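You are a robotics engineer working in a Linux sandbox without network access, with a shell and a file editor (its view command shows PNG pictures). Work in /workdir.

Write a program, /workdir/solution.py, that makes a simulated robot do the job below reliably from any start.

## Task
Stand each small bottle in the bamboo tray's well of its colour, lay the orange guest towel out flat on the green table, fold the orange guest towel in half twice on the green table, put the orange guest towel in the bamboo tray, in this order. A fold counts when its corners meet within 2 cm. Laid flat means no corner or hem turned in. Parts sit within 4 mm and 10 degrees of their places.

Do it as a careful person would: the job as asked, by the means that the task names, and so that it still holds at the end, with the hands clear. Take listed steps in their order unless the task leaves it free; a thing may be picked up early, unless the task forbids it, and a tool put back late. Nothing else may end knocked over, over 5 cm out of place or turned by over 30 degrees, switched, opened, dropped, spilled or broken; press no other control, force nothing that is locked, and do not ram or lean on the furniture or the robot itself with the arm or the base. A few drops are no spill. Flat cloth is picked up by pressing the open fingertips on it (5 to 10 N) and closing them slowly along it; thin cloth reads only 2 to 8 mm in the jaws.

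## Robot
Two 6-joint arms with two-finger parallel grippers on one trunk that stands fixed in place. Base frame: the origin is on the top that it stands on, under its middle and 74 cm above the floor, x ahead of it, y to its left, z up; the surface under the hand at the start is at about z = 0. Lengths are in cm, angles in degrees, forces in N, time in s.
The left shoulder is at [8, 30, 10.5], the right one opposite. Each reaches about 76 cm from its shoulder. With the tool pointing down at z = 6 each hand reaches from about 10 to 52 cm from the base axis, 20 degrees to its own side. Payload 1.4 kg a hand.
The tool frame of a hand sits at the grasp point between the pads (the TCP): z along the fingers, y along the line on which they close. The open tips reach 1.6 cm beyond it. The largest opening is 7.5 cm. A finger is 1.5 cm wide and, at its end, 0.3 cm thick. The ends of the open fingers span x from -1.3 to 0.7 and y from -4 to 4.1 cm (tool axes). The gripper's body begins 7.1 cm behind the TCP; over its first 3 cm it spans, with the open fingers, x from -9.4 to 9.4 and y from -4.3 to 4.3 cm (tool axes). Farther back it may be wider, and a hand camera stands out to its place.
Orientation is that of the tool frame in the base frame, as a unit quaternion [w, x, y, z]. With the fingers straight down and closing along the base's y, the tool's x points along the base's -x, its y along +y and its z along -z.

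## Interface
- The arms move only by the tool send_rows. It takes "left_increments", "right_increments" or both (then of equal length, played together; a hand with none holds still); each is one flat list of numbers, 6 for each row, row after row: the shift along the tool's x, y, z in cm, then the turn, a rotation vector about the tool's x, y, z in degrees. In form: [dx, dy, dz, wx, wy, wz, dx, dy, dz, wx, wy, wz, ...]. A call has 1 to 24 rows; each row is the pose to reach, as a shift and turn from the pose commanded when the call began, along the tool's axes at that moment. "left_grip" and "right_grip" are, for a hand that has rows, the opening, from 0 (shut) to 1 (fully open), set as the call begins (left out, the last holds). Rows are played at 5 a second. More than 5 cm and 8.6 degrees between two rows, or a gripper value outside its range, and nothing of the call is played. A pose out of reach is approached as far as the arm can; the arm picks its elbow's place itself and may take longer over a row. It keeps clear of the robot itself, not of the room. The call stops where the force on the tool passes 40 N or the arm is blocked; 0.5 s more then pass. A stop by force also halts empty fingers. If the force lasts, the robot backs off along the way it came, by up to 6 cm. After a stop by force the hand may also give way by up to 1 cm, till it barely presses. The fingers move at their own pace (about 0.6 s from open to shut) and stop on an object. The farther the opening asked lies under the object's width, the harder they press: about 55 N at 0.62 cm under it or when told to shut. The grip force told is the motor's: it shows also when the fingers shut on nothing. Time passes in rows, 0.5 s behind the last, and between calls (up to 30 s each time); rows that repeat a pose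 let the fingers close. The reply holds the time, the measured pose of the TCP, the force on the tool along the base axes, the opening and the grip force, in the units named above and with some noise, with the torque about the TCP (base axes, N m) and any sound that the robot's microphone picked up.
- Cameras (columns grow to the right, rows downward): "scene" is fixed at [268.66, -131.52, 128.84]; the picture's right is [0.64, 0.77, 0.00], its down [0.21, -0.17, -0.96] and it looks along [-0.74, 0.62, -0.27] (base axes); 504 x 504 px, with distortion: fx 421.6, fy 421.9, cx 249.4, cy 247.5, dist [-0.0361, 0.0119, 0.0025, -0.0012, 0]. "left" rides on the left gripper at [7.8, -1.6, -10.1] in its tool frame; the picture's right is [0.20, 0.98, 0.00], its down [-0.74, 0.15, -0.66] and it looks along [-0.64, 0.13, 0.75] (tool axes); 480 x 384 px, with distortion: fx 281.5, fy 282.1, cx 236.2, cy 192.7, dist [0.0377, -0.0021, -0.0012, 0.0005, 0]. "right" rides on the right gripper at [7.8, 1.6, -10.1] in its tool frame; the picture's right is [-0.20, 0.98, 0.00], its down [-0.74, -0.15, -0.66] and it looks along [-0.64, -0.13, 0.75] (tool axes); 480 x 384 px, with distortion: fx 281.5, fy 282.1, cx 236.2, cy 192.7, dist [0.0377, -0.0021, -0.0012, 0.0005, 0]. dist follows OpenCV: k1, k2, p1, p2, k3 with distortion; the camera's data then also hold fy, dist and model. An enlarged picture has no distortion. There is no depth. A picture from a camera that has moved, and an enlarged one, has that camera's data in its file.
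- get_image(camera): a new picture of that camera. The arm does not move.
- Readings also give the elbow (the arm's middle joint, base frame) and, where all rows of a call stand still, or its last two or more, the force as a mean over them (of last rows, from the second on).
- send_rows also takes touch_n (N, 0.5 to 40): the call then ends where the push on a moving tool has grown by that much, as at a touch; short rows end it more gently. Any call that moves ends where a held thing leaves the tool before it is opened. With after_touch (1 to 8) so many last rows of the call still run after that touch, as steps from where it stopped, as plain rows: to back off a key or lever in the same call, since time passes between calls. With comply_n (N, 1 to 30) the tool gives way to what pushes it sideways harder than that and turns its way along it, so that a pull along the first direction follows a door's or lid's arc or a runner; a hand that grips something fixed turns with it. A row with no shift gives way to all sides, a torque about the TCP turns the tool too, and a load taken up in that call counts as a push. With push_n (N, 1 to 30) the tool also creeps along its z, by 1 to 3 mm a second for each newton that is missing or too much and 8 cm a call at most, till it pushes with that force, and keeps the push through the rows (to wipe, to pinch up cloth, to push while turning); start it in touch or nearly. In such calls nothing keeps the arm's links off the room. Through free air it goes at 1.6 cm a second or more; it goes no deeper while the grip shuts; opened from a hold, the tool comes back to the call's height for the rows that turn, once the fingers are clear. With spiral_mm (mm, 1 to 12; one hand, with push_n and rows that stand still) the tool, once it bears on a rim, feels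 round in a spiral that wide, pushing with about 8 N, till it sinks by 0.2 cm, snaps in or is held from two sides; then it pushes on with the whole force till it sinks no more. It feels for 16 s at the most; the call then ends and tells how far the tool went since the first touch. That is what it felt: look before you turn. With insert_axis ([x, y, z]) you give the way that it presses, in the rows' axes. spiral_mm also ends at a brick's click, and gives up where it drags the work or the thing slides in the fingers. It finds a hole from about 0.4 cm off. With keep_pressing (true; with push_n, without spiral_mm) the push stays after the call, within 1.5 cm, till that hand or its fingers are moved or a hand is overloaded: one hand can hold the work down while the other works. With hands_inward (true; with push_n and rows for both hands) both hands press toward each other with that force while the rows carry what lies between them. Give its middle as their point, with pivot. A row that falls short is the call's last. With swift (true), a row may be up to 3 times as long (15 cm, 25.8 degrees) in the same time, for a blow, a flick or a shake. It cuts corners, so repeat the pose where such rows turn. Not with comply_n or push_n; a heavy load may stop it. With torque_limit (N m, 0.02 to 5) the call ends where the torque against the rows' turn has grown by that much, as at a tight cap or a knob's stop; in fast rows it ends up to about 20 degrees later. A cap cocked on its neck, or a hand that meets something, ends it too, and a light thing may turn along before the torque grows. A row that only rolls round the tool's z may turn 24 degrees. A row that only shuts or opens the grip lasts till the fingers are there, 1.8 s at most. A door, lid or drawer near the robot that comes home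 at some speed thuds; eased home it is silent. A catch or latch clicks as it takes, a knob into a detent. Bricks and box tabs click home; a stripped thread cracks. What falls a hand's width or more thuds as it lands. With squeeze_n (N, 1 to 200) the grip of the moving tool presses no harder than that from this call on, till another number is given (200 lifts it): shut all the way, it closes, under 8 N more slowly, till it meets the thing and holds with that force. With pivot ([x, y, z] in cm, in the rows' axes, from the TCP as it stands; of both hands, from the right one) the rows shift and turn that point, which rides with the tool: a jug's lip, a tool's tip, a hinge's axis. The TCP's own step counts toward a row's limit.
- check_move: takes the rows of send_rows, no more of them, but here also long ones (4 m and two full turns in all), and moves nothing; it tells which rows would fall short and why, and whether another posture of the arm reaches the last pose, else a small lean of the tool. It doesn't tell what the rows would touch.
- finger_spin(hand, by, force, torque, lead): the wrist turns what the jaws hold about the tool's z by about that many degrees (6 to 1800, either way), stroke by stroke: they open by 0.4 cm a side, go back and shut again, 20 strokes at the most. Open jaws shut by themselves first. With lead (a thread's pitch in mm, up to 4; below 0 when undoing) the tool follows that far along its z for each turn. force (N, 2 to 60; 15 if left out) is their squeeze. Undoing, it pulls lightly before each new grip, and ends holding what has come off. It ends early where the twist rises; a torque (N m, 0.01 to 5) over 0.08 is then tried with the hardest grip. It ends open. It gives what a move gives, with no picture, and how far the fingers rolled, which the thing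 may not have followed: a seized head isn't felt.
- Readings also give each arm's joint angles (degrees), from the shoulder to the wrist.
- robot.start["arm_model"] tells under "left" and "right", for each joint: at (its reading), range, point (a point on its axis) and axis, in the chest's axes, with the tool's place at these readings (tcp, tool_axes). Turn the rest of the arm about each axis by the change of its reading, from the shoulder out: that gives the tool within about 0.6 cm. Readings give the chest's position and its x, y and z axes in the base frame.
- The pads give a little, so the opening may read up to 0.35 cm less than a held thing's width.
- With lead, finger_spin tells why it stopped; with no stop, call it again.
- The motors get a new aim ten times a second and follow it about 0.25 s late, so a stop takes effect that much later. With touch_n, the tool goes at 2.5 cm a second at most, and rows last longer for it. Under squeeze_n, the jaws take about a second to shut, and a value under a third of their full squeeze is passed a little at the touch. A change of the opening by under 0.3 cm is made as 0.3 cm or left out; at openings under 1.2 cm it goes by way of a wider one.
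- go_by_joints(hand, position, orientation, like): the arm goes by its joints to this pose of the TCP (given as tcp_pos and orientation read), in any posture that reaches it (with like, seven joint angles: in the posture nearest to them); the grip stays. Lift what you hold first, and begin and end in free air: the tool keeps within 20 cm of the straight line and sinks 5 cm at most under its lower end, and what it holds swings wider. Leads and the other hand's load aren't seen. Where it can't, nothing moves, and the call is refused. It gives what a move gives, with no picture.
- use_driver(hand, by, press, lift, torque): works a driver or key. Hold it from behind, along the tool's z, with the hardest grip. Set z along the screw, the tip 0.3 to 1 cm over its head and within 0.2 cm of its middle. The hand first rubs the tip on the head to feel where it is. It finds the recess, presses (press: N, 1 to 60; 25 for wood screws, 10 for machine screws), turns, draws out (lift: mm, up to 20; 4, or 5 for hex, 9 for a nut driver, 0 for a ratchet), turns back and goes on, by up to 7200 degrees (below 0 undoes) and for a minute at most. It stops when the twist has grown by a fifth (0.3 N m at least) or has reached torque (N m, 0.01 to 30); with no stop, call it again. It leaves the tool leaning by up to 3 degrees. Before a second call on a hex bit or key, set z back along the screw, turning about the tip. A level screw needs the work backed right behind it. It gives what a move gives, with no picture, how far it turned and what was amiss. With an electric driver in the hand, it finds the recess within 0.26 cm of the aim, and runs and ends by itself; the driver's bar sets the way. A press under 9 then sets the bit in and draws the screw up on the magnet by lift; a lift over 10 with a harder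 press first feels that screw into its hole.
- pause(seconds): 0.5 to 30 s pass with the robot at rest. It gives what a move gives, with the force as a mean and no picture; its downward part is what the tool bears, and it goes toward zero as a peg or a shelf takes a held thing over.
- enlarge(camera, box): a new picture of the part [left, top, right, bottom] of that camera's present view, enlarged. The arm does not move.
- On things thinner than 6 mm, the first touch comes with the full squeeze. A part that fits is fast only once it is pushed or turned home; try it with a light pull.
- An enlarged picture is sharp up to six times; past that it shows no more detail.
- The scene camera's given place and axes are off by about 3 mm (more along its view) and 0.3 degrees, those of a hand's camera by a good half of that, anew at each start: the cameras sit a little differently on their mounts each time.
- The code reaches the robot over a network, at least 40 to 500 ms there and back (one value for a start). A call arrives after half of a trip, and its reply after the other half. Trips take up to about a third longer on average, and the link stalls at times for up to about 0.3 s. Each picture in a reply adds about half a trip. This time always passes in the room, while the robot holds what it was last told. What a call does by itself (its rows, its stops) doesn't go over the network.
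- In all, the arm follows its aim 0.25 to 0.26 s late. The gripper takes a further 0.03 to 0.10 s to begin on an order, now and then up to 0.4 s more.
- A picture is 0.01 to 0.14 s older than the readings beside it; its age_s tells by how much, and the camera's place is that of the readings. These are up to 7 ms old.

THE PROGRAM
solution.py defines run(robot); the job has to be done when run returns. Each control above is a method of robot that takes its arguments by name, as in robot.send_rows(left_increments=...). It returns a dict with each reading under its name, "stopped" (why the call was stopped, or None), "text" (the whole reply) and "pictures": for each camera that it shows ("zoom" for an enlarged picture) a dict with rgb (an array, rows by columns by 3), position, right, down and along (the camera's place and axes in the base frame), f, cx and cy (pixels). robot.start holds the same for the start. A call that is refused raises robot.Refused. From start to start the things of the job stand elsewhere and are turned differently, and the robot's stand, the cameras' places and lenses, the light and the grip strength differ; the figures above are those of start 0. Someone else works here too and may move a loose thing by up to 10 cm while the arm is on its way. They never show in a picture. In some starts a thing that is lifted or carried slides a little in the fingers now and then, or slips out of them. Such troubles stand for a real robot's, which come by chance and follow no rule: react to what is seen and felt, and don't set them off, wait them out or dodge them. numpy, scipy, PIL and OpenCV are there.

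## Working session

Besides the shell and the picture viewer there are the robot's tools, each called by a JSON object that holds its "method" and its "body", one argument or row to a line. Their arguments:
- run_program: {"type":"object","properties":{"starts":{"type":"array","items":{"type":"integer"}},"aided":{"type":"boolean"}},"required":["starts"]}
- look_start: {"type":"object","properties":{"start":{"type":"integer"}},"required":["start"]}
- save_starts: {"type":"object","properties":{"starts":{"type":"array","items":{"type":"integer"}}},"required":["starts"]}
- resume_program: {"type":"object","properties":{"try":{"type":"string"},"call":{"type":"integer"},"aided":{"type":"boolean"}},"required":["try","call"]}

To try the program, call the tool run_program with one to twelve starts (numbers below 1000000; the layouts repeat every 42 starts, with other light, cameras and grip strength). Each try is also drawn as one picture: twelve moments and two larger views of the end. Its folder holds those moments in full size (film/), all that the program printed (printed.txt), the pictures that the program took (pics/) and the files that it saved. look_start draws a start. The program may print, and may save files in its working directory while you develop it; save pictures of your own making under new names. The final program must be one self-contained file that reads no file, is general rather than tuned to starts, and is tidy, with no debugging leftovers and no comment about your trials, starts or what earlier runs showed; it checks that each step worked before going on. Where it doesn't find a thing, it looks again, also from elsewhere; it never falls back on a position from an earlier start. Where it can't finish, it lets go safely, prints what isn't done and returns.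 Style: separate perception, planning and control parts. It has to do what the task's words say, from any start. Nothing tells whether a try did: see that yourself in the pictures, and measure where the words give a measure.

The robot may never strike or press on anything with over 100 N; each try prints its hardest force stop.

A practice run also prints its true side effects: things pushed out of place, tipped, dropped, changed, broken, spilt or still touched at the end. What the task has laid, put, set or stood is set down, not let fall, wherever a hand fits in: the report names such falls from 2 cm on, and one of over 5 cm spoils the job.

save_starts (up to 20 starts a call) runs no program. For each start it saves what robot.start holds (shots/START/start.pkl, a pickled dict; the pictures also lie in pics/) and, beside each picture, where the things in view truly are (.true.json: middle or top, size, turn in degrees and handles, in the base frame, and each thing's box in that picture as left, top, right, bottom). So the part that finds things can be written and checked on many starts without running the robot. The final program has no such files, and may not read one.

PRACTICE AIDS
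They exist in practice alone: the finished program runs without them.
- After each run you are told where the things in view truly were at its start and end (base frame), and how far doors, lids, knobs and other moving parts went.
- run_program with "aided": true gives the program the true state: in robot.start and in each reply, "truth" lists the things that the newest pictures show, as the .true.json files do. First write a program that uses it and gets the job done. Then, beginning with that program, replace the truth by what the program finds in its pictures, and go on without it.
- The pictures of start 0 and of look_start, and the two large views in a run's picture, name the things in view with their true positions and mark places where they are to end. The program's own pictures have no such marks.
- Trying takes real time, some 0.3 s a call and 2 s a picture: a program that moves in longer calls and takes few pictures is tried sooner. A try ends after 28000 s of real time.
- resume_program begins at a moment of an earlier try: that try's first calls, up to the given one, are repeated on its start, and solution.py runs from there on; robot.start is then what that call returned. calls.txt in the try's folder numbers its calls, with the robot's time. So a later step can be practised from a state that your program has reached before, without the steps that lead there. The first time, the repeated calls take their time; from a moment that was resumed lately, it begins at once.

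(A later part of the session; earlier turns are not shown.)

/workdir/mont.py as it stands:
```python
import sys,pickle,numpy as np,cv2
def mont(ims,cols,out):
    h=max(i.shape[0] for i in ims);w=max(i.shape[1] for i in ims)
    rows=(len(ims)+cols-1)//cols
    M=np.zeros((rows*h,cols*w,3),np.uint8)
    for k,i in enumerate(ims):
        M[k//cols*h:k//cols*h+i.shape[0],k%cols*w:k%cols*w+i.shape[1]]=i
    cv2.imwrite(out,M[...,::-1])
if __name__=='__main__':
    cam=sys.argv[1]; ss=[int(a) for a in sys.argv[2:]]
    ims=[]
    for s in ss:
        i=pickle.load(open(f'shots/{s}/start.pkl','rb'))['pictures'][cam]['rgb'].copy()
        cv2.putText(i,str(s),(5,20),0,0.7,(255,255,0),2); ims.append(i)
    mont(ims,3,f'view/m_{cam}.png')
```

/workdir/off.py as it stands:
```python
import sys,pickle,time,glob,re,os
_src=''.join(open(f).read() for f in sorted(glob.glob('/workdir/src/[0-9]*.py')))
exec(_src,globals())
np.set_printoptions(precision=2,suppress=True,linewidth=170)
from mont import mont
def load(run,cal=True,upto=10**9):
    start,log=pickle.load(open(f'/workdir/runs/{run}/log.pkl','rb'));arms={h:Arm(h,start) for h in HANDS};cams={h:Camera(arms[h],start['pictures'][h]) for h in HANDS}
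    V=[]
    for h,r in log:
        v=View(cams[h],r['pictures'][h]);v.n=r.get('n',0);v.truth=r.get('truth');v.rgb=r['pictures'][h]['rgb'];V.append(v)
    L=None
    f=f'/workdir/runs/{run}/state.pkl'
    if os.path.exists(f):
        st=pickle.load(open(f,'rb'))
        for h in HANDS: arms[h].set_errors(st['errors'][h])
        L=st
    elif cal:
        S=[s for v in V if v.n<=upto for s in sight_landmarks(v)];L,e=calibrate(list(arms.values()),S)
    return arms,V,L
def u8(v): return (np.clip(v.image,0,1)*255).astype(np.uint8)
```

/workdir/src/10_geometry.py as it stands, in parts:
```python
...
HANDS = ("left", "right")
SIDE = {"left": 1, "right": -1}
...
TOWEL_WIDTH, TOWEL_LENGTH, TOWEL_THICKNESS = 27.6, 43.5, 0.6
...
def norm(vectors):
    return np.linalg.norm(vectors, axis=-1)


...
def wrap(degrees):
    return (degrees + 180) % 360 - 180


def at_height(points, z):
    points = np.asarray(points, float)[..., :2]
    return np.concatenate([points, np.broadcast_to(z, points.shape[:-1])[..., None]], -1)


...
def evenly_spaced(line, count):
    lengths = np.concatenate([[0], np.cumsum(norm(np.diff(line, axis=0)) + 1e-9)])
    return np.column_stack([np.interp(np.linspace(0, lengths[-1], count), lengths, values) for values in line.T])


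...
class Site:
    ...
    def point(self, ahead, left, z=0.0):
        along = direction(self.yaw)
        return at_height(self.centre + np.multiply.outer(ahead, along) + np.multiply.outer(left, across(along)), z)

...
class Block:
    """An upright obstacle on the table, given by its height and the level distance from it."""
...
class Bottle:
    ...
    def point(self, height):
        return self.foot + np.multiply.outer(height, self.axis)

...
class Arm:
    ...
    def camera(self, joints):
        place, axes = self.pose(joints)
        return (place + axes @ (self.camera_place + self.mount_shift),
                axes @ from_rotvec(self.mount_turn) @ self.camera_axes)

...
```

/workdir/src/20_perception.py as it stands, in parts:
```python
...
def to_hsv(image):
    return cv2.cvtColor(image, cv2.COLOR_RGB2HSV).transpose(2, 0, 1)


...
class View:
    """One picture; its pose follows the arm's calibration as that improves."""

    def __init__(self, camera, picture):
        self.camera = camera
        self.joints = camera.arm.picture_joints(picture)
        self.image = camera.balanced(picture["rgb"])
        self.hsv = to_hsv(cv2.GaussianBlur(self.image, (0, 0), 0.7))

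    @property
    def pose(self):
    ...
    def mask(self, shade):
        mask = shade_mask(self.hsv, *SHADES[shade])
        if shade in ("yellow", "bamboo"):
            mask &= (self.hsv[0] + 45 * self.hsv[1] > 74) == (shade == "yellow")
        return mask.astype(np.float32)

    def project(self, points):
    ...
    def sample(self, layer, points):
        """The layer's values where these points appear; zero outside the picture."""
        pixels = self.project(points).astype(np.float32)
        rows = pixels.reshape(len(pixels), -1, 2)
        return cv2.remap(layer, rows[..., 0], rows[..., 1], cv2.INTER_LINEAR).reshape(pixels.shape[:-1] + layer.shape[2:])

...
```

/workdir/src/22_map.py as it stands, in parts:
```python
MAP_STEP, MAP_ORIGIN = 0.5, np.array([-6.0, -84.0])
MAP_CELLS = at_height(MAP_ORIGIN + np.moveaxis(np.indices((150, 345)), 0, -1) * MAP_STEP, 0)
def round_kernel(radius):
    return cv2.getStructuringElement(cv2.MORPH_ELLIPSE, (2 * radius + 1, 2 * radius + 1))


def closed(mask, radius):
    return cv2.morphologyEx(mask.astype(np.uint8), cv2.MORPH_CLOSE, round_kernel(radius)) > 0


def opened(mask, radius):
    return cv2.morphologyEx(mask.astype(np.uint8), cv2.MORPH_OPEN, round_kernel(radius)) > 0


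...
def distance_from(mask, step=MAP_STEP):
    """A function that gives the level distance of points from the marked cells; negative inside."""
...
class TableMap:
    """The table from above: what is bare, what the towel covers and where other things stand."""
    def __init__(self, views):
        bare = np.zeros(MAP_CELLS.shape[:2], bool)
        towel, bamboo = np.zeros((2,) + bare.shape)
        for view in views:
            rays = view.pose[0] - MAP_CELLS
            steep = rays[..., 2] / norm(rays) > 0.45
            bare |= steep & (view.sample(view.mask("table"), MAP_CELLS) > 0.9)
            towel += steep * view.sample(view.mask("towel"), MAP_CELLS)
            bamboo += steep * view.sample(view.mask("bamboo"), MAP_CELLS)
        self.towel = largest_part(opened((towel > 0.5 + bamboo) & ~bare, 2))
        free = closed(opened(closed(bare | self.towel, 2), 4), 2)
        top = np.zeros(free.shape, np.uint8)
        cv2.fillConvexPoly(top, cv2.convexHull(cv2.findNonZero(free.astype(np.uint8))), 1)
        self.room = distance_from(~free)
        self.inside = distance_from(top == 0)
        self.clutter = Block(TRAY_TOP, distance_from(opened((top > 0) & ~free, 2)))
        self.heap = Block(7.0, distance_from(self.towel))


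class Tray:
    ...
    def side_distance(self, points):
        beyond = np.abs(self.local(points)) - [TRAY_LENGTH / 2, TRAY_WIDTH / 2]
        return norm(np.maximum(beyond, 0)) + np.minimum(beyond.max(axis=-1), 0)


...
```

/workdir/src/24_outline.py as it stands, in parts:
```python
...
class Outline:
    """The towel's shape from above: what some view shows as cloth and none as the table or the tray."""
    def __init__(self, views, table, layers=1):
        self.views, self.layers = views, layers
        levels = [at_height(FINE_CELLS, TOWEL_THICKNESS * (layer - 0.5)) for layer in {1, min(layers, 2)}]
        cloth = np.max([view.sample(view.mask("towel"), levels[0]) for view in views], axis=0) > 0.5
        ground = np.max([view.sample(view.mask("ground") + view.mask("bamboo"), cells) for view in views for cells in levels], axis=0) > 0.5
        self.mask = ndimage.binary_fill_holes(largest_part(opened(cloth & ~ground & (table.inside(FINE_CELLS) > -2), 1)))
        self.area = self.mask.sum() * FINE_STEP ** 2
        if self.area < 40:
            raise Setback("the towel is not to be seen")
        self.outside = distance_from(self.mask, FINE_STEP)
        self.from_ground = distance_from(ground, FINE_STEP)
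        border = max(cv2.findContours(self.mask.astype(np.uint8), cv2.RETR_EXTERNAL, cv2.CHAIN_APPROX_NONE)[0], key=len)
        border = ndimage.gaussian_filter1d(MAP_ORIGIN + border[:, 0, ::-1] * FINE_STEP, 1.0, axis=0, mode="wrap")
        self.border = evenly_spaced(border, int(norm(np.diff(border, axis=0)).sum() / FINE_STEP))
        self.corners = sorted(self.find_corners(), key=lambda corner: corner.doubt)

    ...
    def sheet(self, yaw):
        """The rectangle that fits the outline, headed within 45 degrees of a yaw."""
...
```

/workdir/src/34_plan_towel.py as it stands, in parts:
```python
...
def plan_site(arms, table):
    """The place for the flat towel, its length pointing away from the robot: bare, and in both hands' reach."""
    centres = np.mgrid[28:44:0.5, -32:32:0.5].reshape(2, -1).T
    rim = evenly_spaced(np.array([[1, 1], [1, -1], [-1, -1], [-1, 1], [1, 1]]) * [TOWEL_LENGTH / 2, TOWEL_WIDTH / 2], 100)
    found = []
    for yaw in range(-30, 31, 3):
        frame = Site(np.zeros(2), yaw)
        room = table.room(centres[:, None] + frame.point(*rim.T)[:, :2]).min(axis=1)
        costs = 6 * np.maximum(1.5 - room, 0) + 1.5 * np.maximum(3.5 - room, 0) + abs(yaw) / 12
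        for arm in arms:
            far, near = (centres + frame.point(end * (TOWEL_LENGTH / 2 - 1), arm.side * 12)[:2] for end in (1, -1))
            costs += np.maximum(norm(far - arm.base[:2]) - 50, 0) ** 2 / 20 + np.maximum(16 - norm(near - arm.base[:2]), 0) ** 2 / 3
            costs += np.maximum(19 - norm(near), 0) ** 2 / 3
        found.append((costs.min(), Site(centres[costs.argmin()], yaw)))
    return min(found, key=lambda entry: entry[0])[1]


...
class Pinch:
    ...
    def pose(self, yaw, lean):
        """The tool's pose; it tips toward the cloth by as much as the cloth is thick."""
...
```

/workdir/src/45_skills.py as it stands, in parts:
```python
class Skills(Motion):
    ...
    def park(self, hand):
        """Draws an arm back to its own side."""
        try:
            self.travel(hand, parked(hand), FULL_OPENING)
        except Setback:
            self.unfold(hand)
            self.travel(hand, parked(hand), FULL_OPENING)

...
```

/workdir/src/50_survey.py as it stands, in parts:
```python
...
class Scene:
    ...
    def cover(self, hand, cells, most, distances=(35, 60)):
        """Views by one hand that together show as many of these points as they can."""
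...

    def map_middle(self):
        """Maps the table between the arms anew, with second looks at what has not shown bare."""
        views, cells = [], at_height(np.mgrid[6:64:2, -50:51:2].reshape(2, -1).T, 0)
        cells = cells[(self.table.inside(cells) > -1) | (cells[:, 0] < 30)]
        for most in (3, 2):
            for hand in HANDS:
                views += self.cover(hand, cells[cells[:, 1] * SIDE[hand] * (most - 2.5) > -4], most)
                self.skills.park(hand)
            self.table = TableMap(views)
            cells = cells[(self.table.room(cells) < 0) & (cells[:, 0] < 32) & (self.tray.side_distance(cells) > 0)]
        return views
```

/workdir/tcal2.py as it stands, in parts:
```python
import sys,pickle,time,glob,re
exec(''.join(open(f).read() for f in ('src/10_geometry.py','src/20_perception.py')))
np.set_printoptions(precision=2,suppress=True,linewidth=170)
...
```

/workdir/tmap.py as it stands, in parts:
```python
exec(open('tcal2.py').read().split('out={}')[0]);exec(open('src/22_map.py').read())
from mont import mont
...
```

View /workdir/view/m.png

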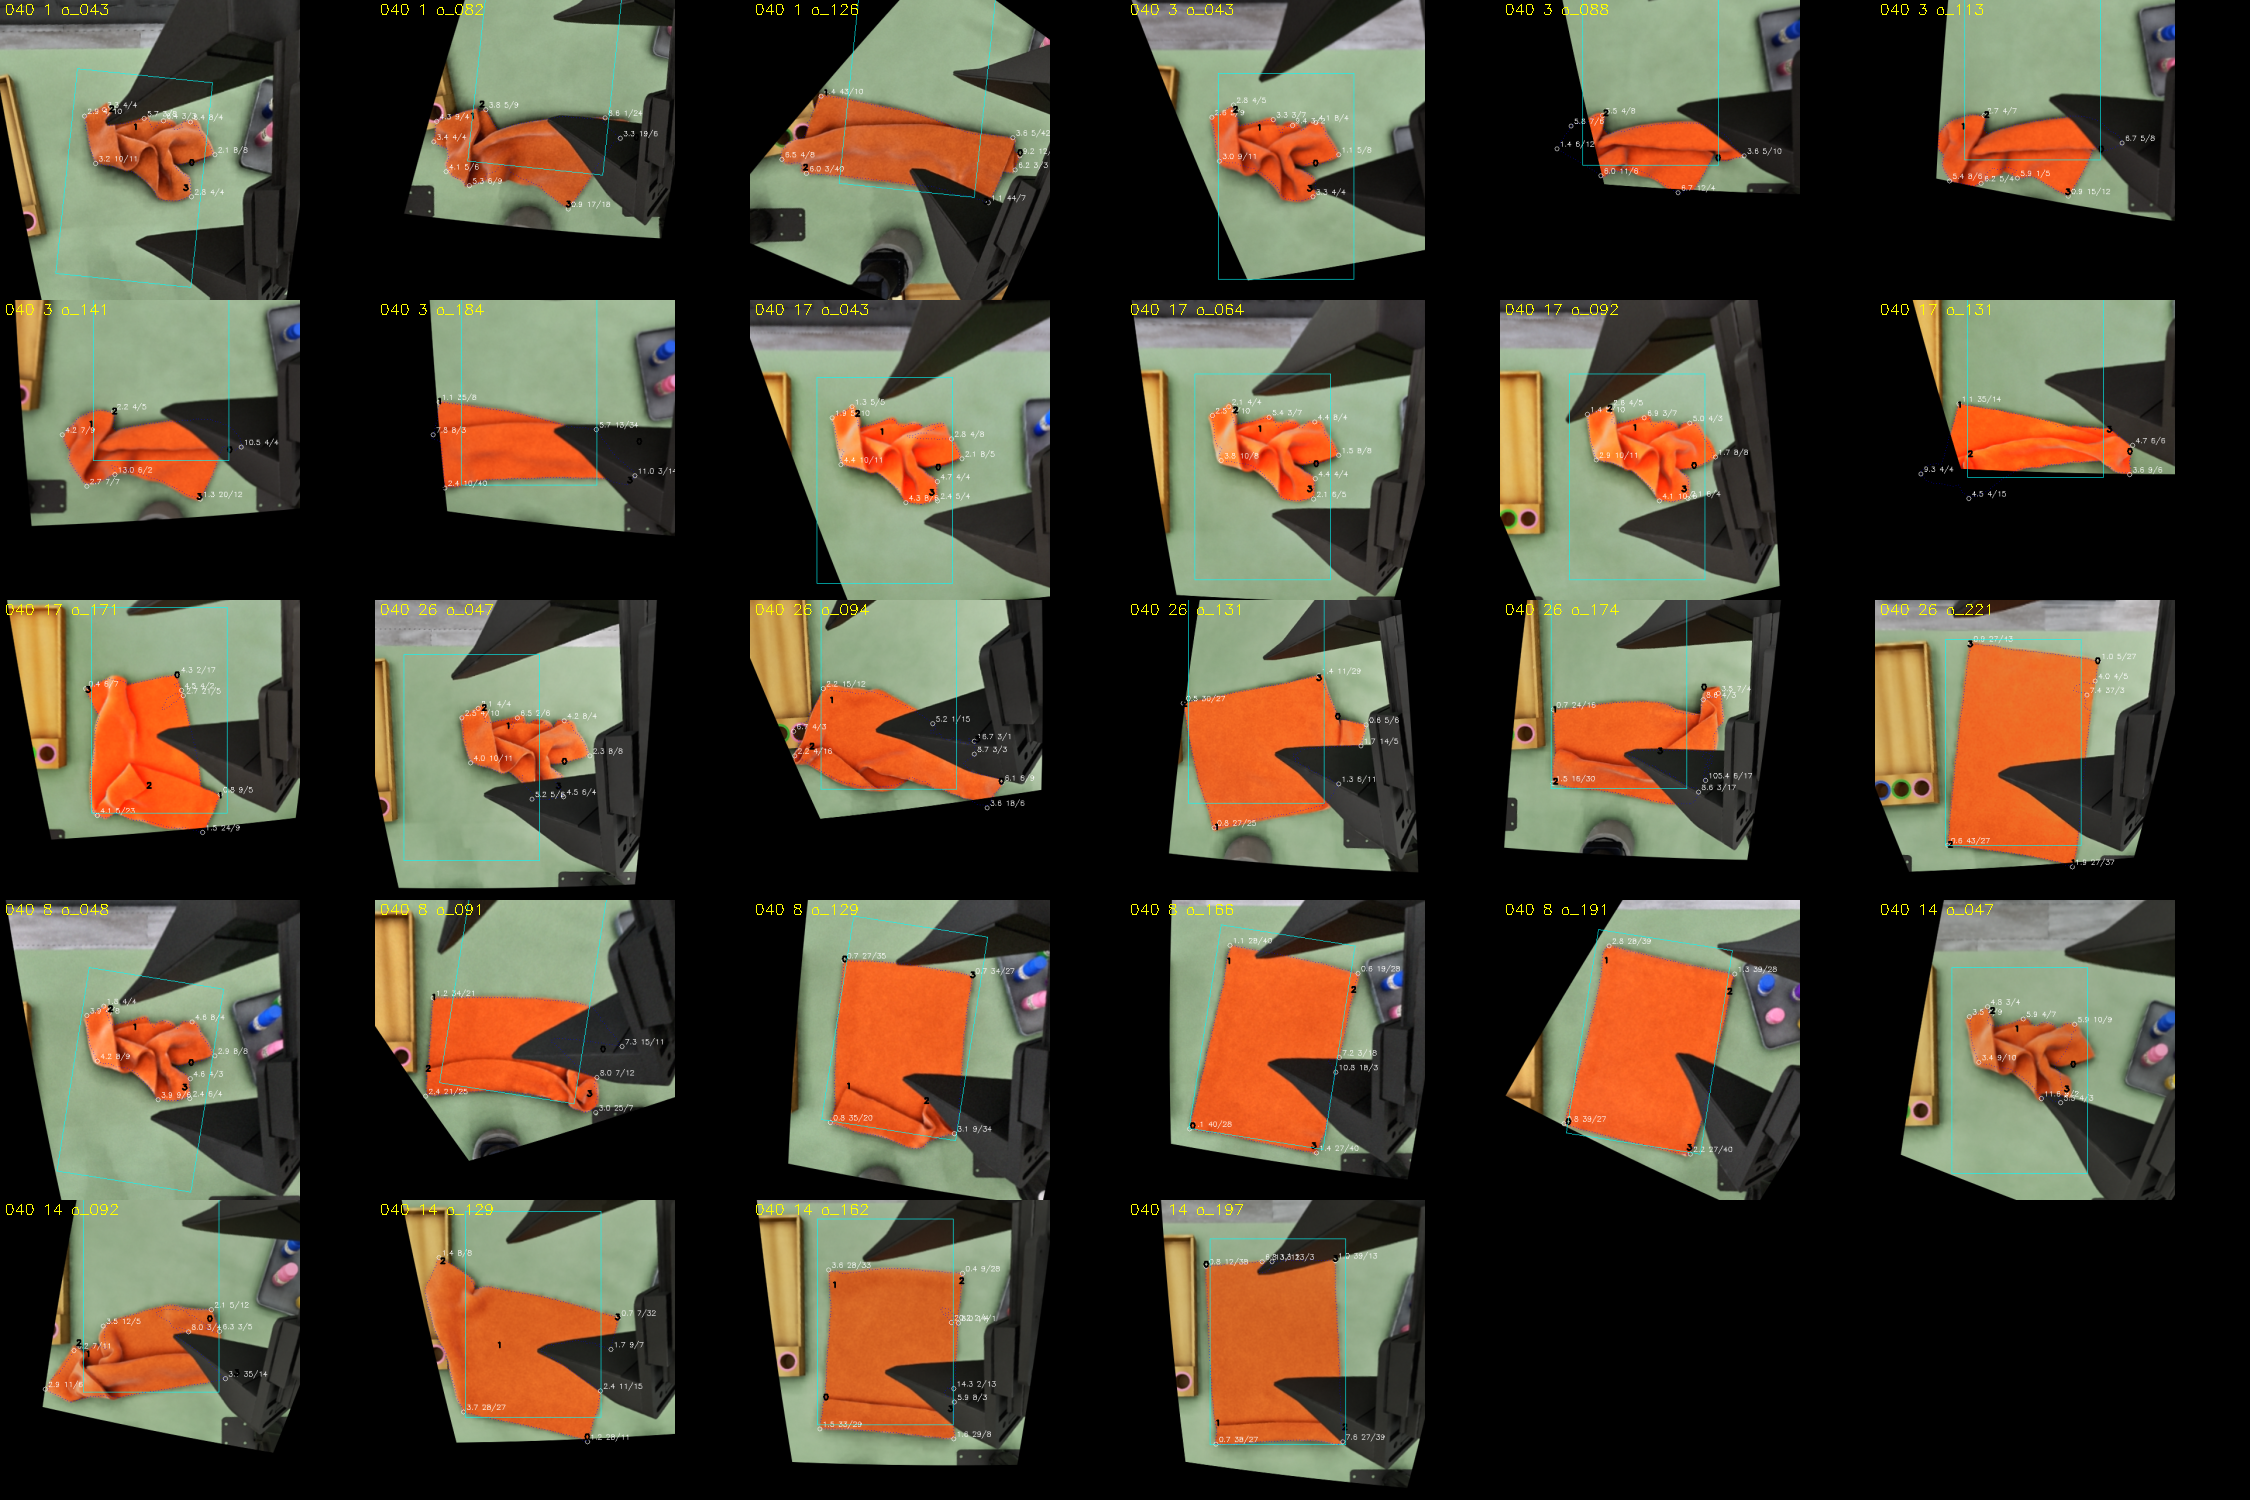

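```bash
cd /workdir; cat > t24.py <<'E'
from off import *
ims=[]
for n in (39,32,8,1,26,14,17,3):
    arms,V,L=load(f'040_start{n}')
    first=sorted(glob.glob(f'runs/040_start{n}/pics/o_*.png'))[0];m=int(first[-7:-4])
    V=[v for v in V if v.n<=m][:-2]
    T=TableMap(V);S=plan_site(arms.values(),T)
    acc=np.zeros(MAP_CELLS.shape);w=np.zeros(MAP_CELLS.shape[:2])
    for v in V:
        rays=v.pose[0]-MAP_CELLS;k=(rays[...,2]/norm(rays))**8*v.sample((v.hsv[2]>.25).astype(np.float32),MAP_CELLS);acc+=k[...,None]*v.sample(v.image,MAP_CELLS);w+=k
    im=(np.clip(acc/(w[...,None]+1e-9),0,1)*255).astype(np.uint8);r=T.room(MAP_CELLS)
    im=cv2.resize(im,None,fx=2.4,fy=2.4);e=cv2.resize(r,None,fx=2.4,fy=2.4);im[np.abs(e)<.15]=(255,0,255)
    px=lambda p:np.round((p[...,:2]-MAP_ORIGIN)[...,::-1]/MAP_STEP*2.4).astype(np.int32)
    cv2.polylines(im,[px(S.point(np.array([22,22,-22,-22]),np.array([14,-14,-14,14])))],True,(0,0,255),1)
    im=np.ascontiguousarray(im[::-1,::-1][:,100:-100]);cv2.putText(im,f'{n} {len(V)} {S.centre} {S.yaw}',(5,15),0,.5,(255,255,0),1);ims.append(im)
mont(ims,3,'view/m.png')
E
python3 t24.py
```

```text
(no output)
```

View /workdir/view/m.png

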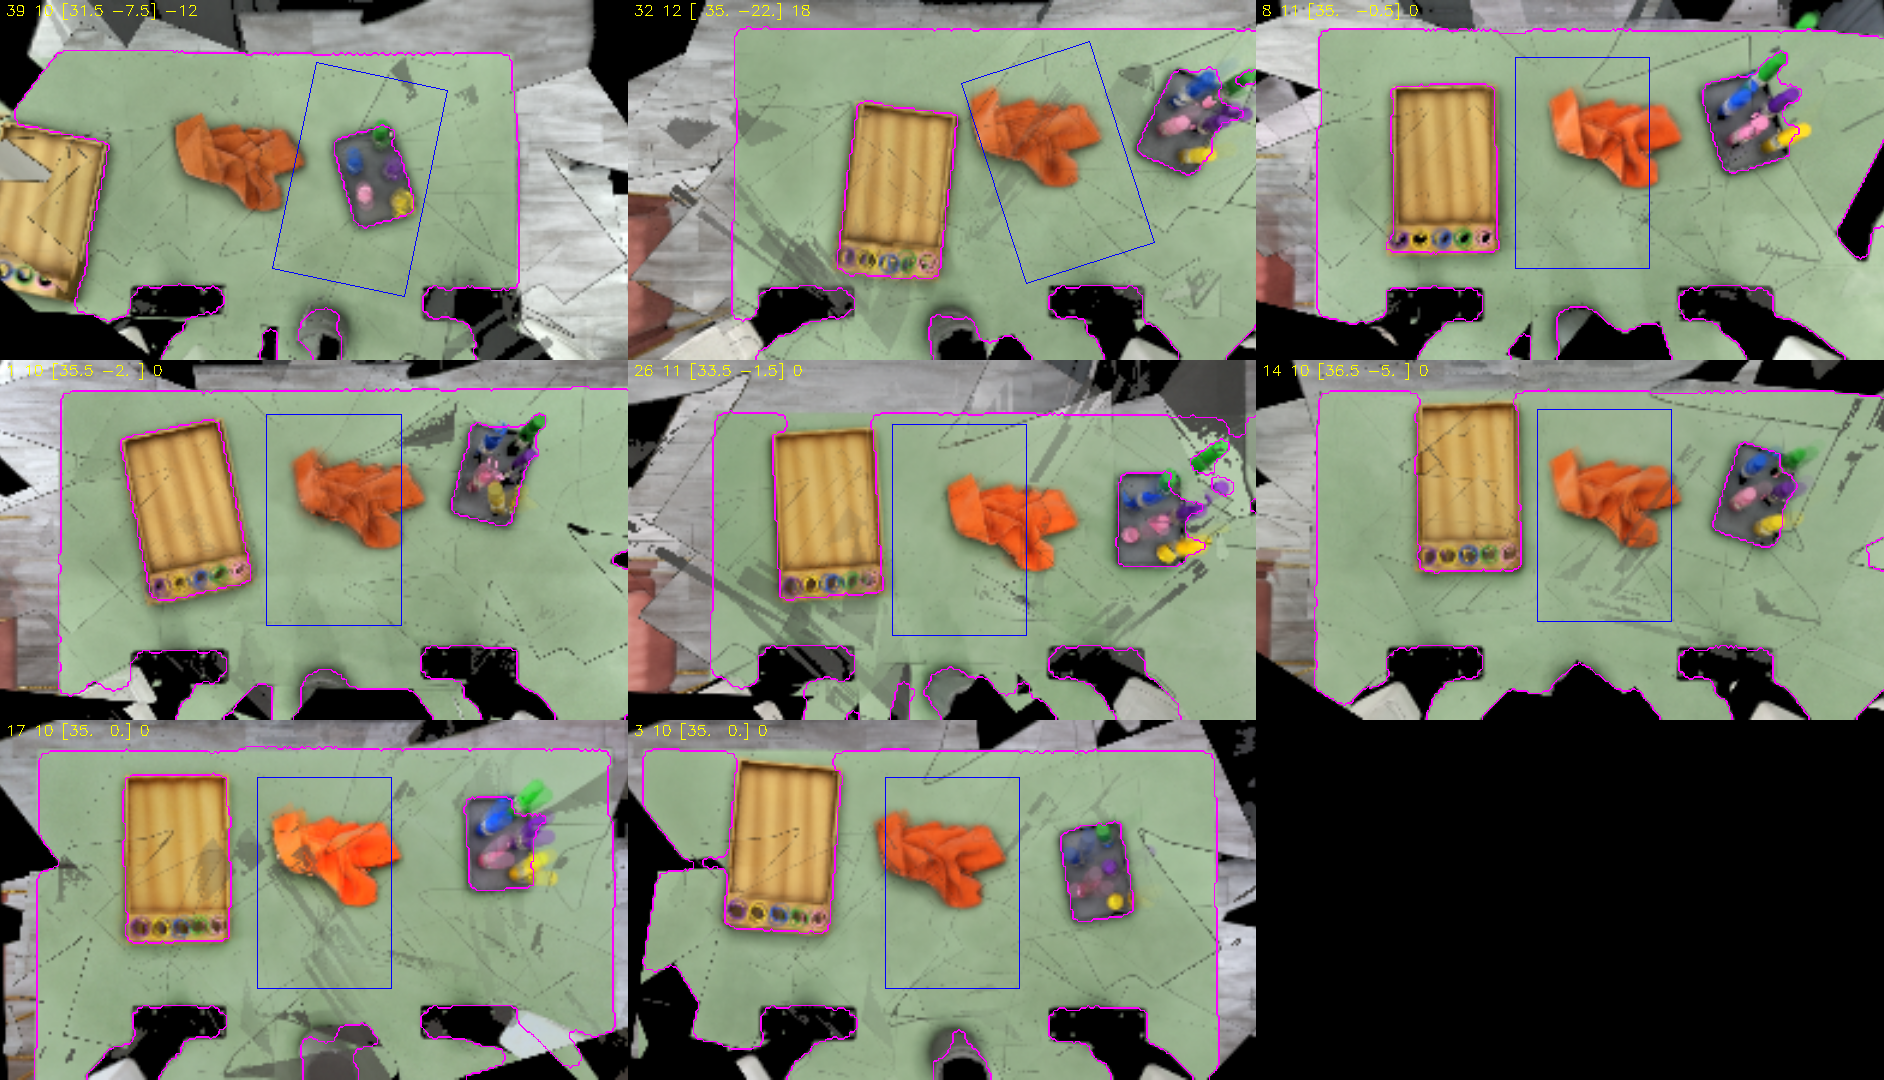

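```bash
cd /workdir; cat > t25.py <<'E'
from off import *
ims=[]
for n,m in ((14,92),(14,162),(17,171),(26,221)):
    arms,V,L=load(f'040_start{n}')
    V=[v for v in V if m-14<=v.n<=m]
    for v in V[-2:]:
        a=u8(v).copy();h,s,val=v.hsv
        t=v.mask('towel')>0;loose=((h<31)|(h>345))&(s>.22)&(val>.15)
        b=a.copy();b[loose&~t]=(0,0,255);b[v.mask('ground')>0]//=2
        hole=ndimage.binary_fill_holes(closed(t,6))&~t
        hole=ndimage.binary_erosion(hole,iterations=1)
        if hole.any(): print(n,m,hole.sum(),[np.percentile(c[hole],[5,50,95]) for c in (wrap(h),s,val)])
        ims.append(b)
mont(ims,4,'view/m.png')
for n in (8,1):
    arms,V,L=load(f'040_start{n}')
    print([ (v.n,v.camera.arm.hand[0]) for v in V[:14]])
    for c in (8,9,10):
        T=TableMap(V[:c]);print(n,c,plan_site(arms.values(),T))
E
python3 t25.py
```

```text
14 92 108 [array([-20.  ,  -1.84,  71.84]), array([0.14, 0.28, 0.74]), array([0.16, 0.77, 0.87])]
14 162 375 [array([-17.06,  65.72, 100.96]), array([0.18, 0.22, 0.67]), array([0.24, 0.64, 0.89])]
14 162 18 [array([42.61, 58.36, 84.43]), array([0.12, 0.19, 0.28]), array([0.13, 0.16, 0.63])]
17 171 119 [array([24.57, 29.96, 36.81]), array([0.19, 0.25, 0.34]), array([0.16, 0.2 , 0.96])]
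26 221 148 [array([-22.17, -13.66,  81.14]), array([0.11, 0.31, 0.47]), array([0.18, 0.75, 0.84])]
26 221 145 [array([20.22, 39.59, 98.39]), array([0.11, 0.2 , 0.31]), array([0.15, 0.24, 0.71])]
[(4, 'l'), (7, 'l'), (10, 'l'), (15, 'r'), (19, 'r'), (22, 'r'), (26, 'l'), (29, 'l'), (33, 'r'), (36, 'r'), (41, 'r'), (44, 'r'), (47, 'r'), (52, 'l')]
8 8 Site(centre=array([35. , -5.5]), yaw=-9)
8 9 Site(centre=array([34. , -5.5]), yaw=-9)
8 10 Site(centre=array([34. , -5.5]), yaw=-9)
[(4, 'l'), (7, 'l'), (10, 'l'), (14, 'r'), (17, 'r'), (20, 'r'), (24, 'l'), (28, 'r'), (31, 'r'), (36, 'r'), (39, 'r'), (42, 'r'), (46, 'l'), (47, 'r')]
1 8 Site(centre=array([34.5, -4. ]), yaw=-6)
1 9 Site(centre=array([34.5, -4. ]), yaw=-6)
1 10 Site(centre=array([35.5, -2. ]), yaw=0)
```

View /workdir/view/m.png

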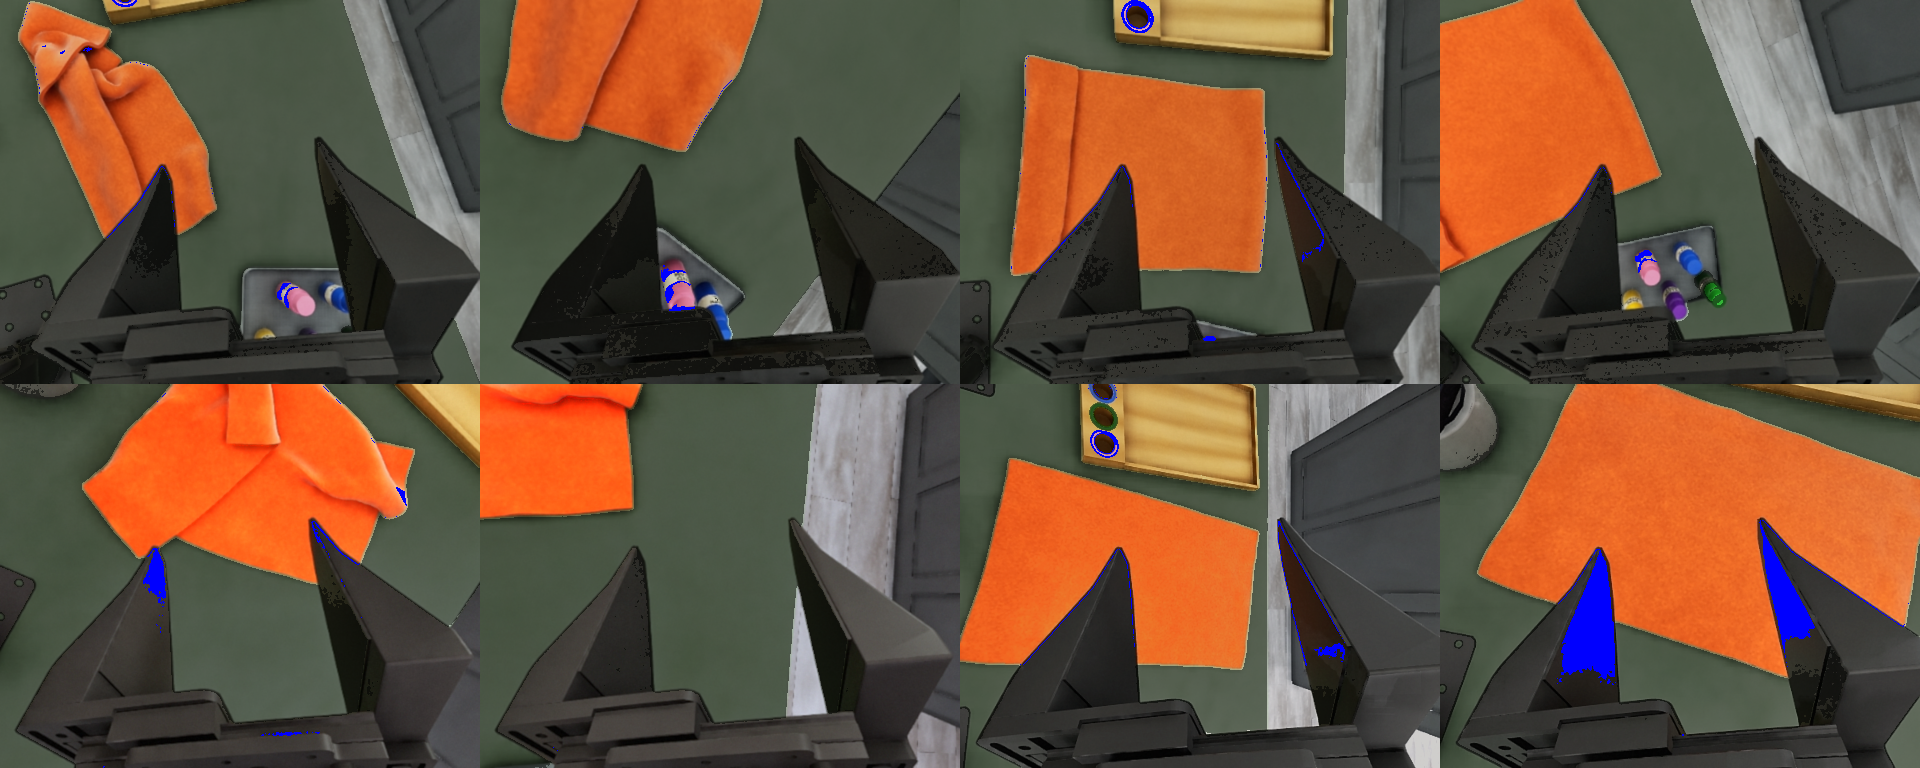

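```bash
cd /workdir; sed -e 's/for n in (39,32,8,1,26,14,17,3):/for n,c in ((8,6),(8,10),(1,6),(1,9),(14,6),(26,6)):/' -e 's/V=\[v for v in V if v.n<=m\]\[:-2\]/V=V[:c]/' t24.py > t26.py; python3 t26.py
```

```text
(no output)
```

View /workdir/view/m.png

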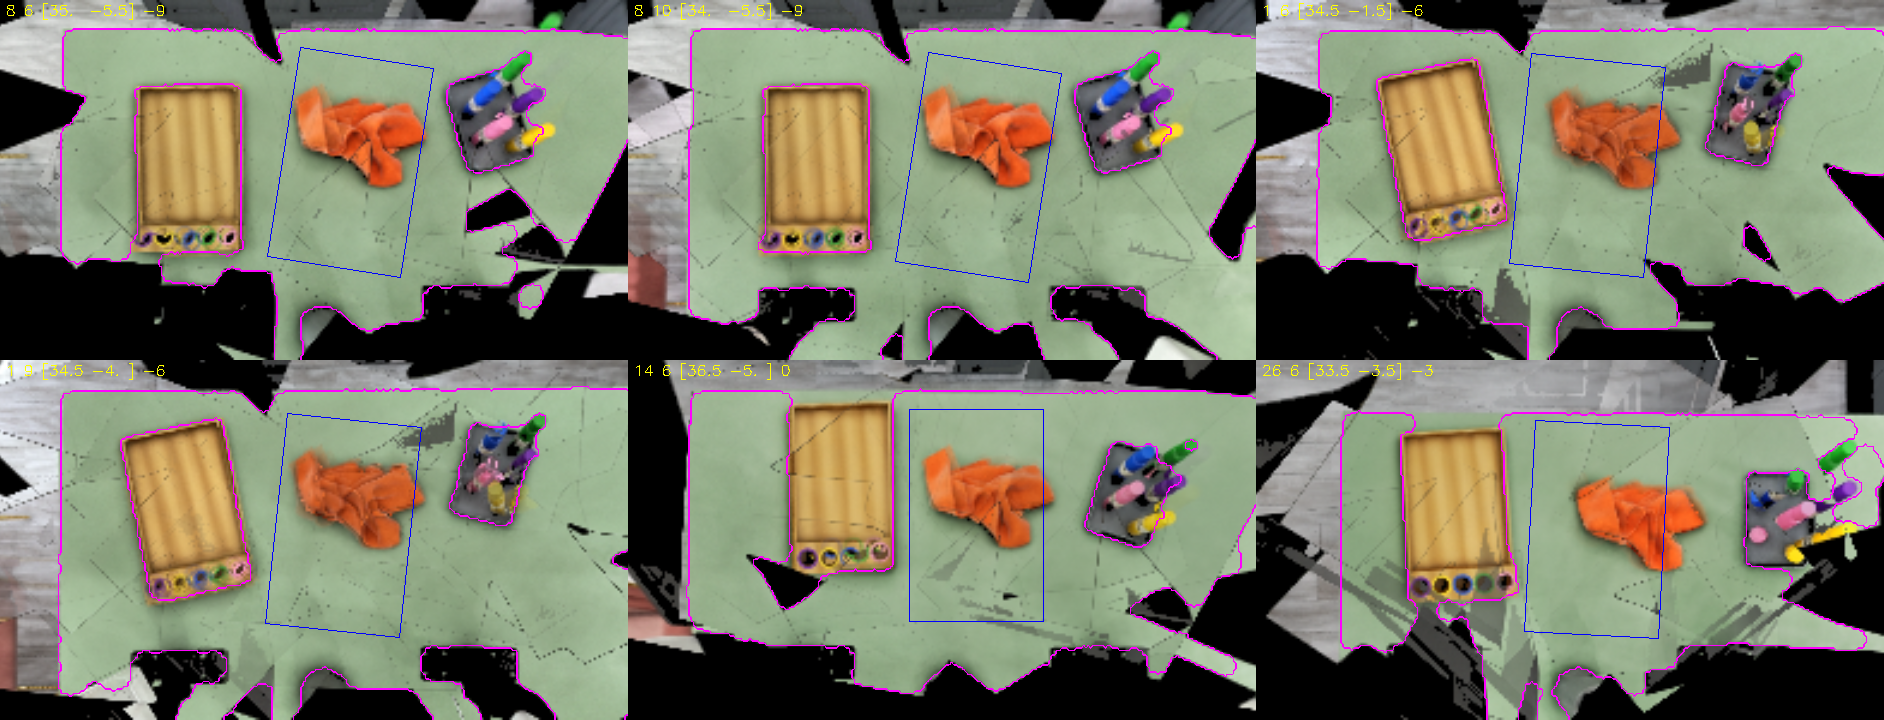

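```bash
cd /workdir; cat exp/ed.py; python3 - <<'E'
import re
def sub(f,a,b):
    s=open(f).read();assert s.count(a)==1,(f,a,s.count(a));open(f,'w').write(s.replace(a,b))
sub('src/20_perception.py','''        self.hsv = to_hsv(cv2.GaussianBlur(self.image, (0, 0), 0.7))
''','''        self.hsv = to_hsv(cv2.GaussianBlur(self.image, (0, 0), 0.7))
        self.lit = 1 - cv2.dilate(opened(self.hsv[2] < 0.3, 3).astype(np.float32), round_kernel(3))
''')
sub('src/20_perception.py','''        return mask.astype(np.float32)
''','''        return mask * (self.lit if shade in ("towel", "ground") else np.float32(1))
''')
sub('src/20_perception.py','''    """One picture; its pose follows the arm's calibration as that improves."""''','''    """One picture; its pose follows the arm's calibration as that improves. `lit` leaves out the black fingers."""''')
sub('src/22_map.py','''        bare = np.zeros(MAP_CELLS.shape[:2], bool)
''','''        bare, seen = np.zeros((2,) + MAP_CELLS.shape[:2], bool)
''')
sub('src/22_map.py','''            towel += steep''','''            seen |= steep & (view.sample(view.lit, MAP_CELLS) > 0.9)
            towel += steep''')
sub('src/22_map.py','''        self.heap = Block(7.0, distance_from(self.towel))
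''','''        self.heap = Block(7.0, distance_from(self.towel))
        self.unseen = MAP_CELLS[(top > 0) & ~free & ~seen]
''')
s=open('src/50_survey.py').read();i=s.index('    def map_middle')
s=s[:i]+'''    def map_middle(self):
        """Maps the table between the arms anew, with second looks at what has not shown."""
        views, cells = [], at_height(np.mgrid[8:64:2, -50:51:2].reshape(2, -1).T, 0)
        cells = cells[(self.table.inside(cells) > -1) | (cells[:, 0] < 30)]
        for most in (3, 2, 1):
            for hand in HANDS:
                own = cells[cells[:, 1] * SIDE[hand] > -4]
                if len(own) > 5:
                    views += self.cover(hand, own, most)
                    self.skills.park(hand)
            self.table = TableMap(views)
            cells = self.table.unseen[::5]
            cells = cells[(cells[:, 0] > 13) & (np.abs(cells[:, 1]) < 45) & (self.tray.side_distance(cells) > 0)]
        return views
'''
open('src/50_survey.py','w').write(s)
sub('src/34_plan_towel.py','''    rim = evenly_spaced(np.array([[1, 1], [1, -1], [-1, -1], [-1, 1], [1, 1]]) * [TOWEL_LENGTH / 2, TOWEL_WIDTH / 2], 100)
''','''    rim = evenly_spaced(np.array([[1, 1], [1, -1], [-1, -1], [-1, 1], [1, 1]]) * [TOWEL_LENGTH / 2, TOWEL_WIDTH / 2], 100)
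    rim = np.vstack([rim, rim[::5] / 2])
''')
sub('src/24_outline.py','''        self.corners = sorted(''','''        self.hidden = self.border[self.from_ground(self.border) > 1.0]
        self.corners = sorted(''')
E
cat > t27.py <<'E'
from off import *
for n in (1,3,8,14,17,26,32,39):
    arms,V,L=load(f'040_start{n}');F=sorted(int(f[-7:-4]) for f in glob.glob(f'runs/040_start{n}/pics/o_*.png'))
    T=TableMap([v for v in V if v.n<=F[0]]);print(n,plan_site(arms.values(),T),end=' ')
    for m in F[1:]:
        vs=[v for v in V if m-14<=v.n<=m];o=Outline(vs,T);S=o.sheet(0);print(f'| {len(vs)} {o.area:.0f} r{S.raggedness:.1f} h{len(o.hidden)}',end='')
    print()
E
python3 t27.py
```

```text
def edge_pose(corner,inward,along,opening=4.5,outside=0.7,inset=1.5,tilt=4):
    R=slanted_axes(heading(along),inward*tilt)
    tip=at_height(A(corner)[:2]+along*(inset-0.3)+inward*(opening/2-outside),0.3+opening/2*np.sin(np.radians(tilt)))
    return tip-TIP_REACH*R[:,2],R
def edge_grip(k,d,poses,opening=4.5,push=7,pics=True,drift=None):
    op=opening if isinstance(opening,dict) else dict.fromkeys(poses,opening)
    for h in sorted(poses,key=lambda h:-k.pose(h)[0][0]):
        p,R=poses[h]
        if norm(k.pose(h)[0][:2]-p[:2])>6: k.travel(h,k.arms[h].reach(at_height(p,HOVER),R),op[h])
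    k.glide({h:[(p+4*UP,R),(p+1.0*UP,R)] for h,(p,R) in poses.items()},2.0,grips=op)
    for _ in range(2): k.glide({h:[(p+0.7*UP,R)] for h,(p,R) in poses.items()},1.0)
    k.hold_still(poses,8,push_n=push);print('down',{h:(k.pose(h)[0]-poses[h][0]).round(2).tolist() for h in poses})
    if pics:[d.pic(h) for h in poses]
    k.set_jaws(dict.fromkeys(poses,0.7),4,push_n=push);k.set_jaws(dict.fromkeys(poses,0),2);d.say('shut',*poses)
    if pics:[d.pic(h) for h in poses]
    k.shift(dict.fromkeys(poses,3*UP))
    if pics:[d.pic(h) for h in poses]
def pair_way(S,stages):
    """stages: ahead, span, z, lean"""
    return {h:[(S.point(a,SIDE[h]*s/2,z),S.yaw-90*SIDE[h],direction(S.yaw)*l+direction(S.yaw-90*SIDE[h])*np.interp(a,[-10,5],[14+10*SIDE[h],0])) for a,s,z,l in stages] for h in HANDS}
1 Site(centre=array([35.5, -2. ]), yaw=0) | 2 497 r4.2 h28| 3 681 r2.9 h24
3 Site(centre=array([35.,  0.]), yaw=0) | 4 374 r8.2 h8| 2 438 r4.4 h28| 3 444 r4.0 h0| 2 518 r2.1 h119
8 Site(centre=array([35. , -0.5]), yaw=0) | 3 719 r8.2 h135| 3 1008 r3.9 h0| 2 1119 r2.8 h28| 2 1120 r0.7 h0
14 Site(centre=array([36.5, -5. ]), yaw=0) | 3 542 r6.1 h0| 3 1010 r4.1 h6| 2 974 r1.0 h0| 2 1063 r2.8 h19
17 Site(centre=array([35.,  0.]), yaw=0) | 4 302 r5.0 h0| 3 310 r4.4 h0| 2 481 r4.5 h26| 3 683 r4.7 h0
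26 Site(centre=array([34. , -1.5]), yaw=0) | 4 637 r4.5 h71| 3 868 r5.4 h57| 3 674 r4.5 h0| 3 1210 r0.8 h0
32 Site(centre=array([ 34.5, -21.5]), yaw=18) | 4 307 r4.1 h0| 4 309 r4.0 h0| 4 801 r4.8 h102
39 Site(centre=array([33., 25.]), yaw=-12) | 3 682 r3.5 h11| 4 997 r1.8 h0| 3 1057 r1.1 h0| 4 1153 r0.7 h0
```

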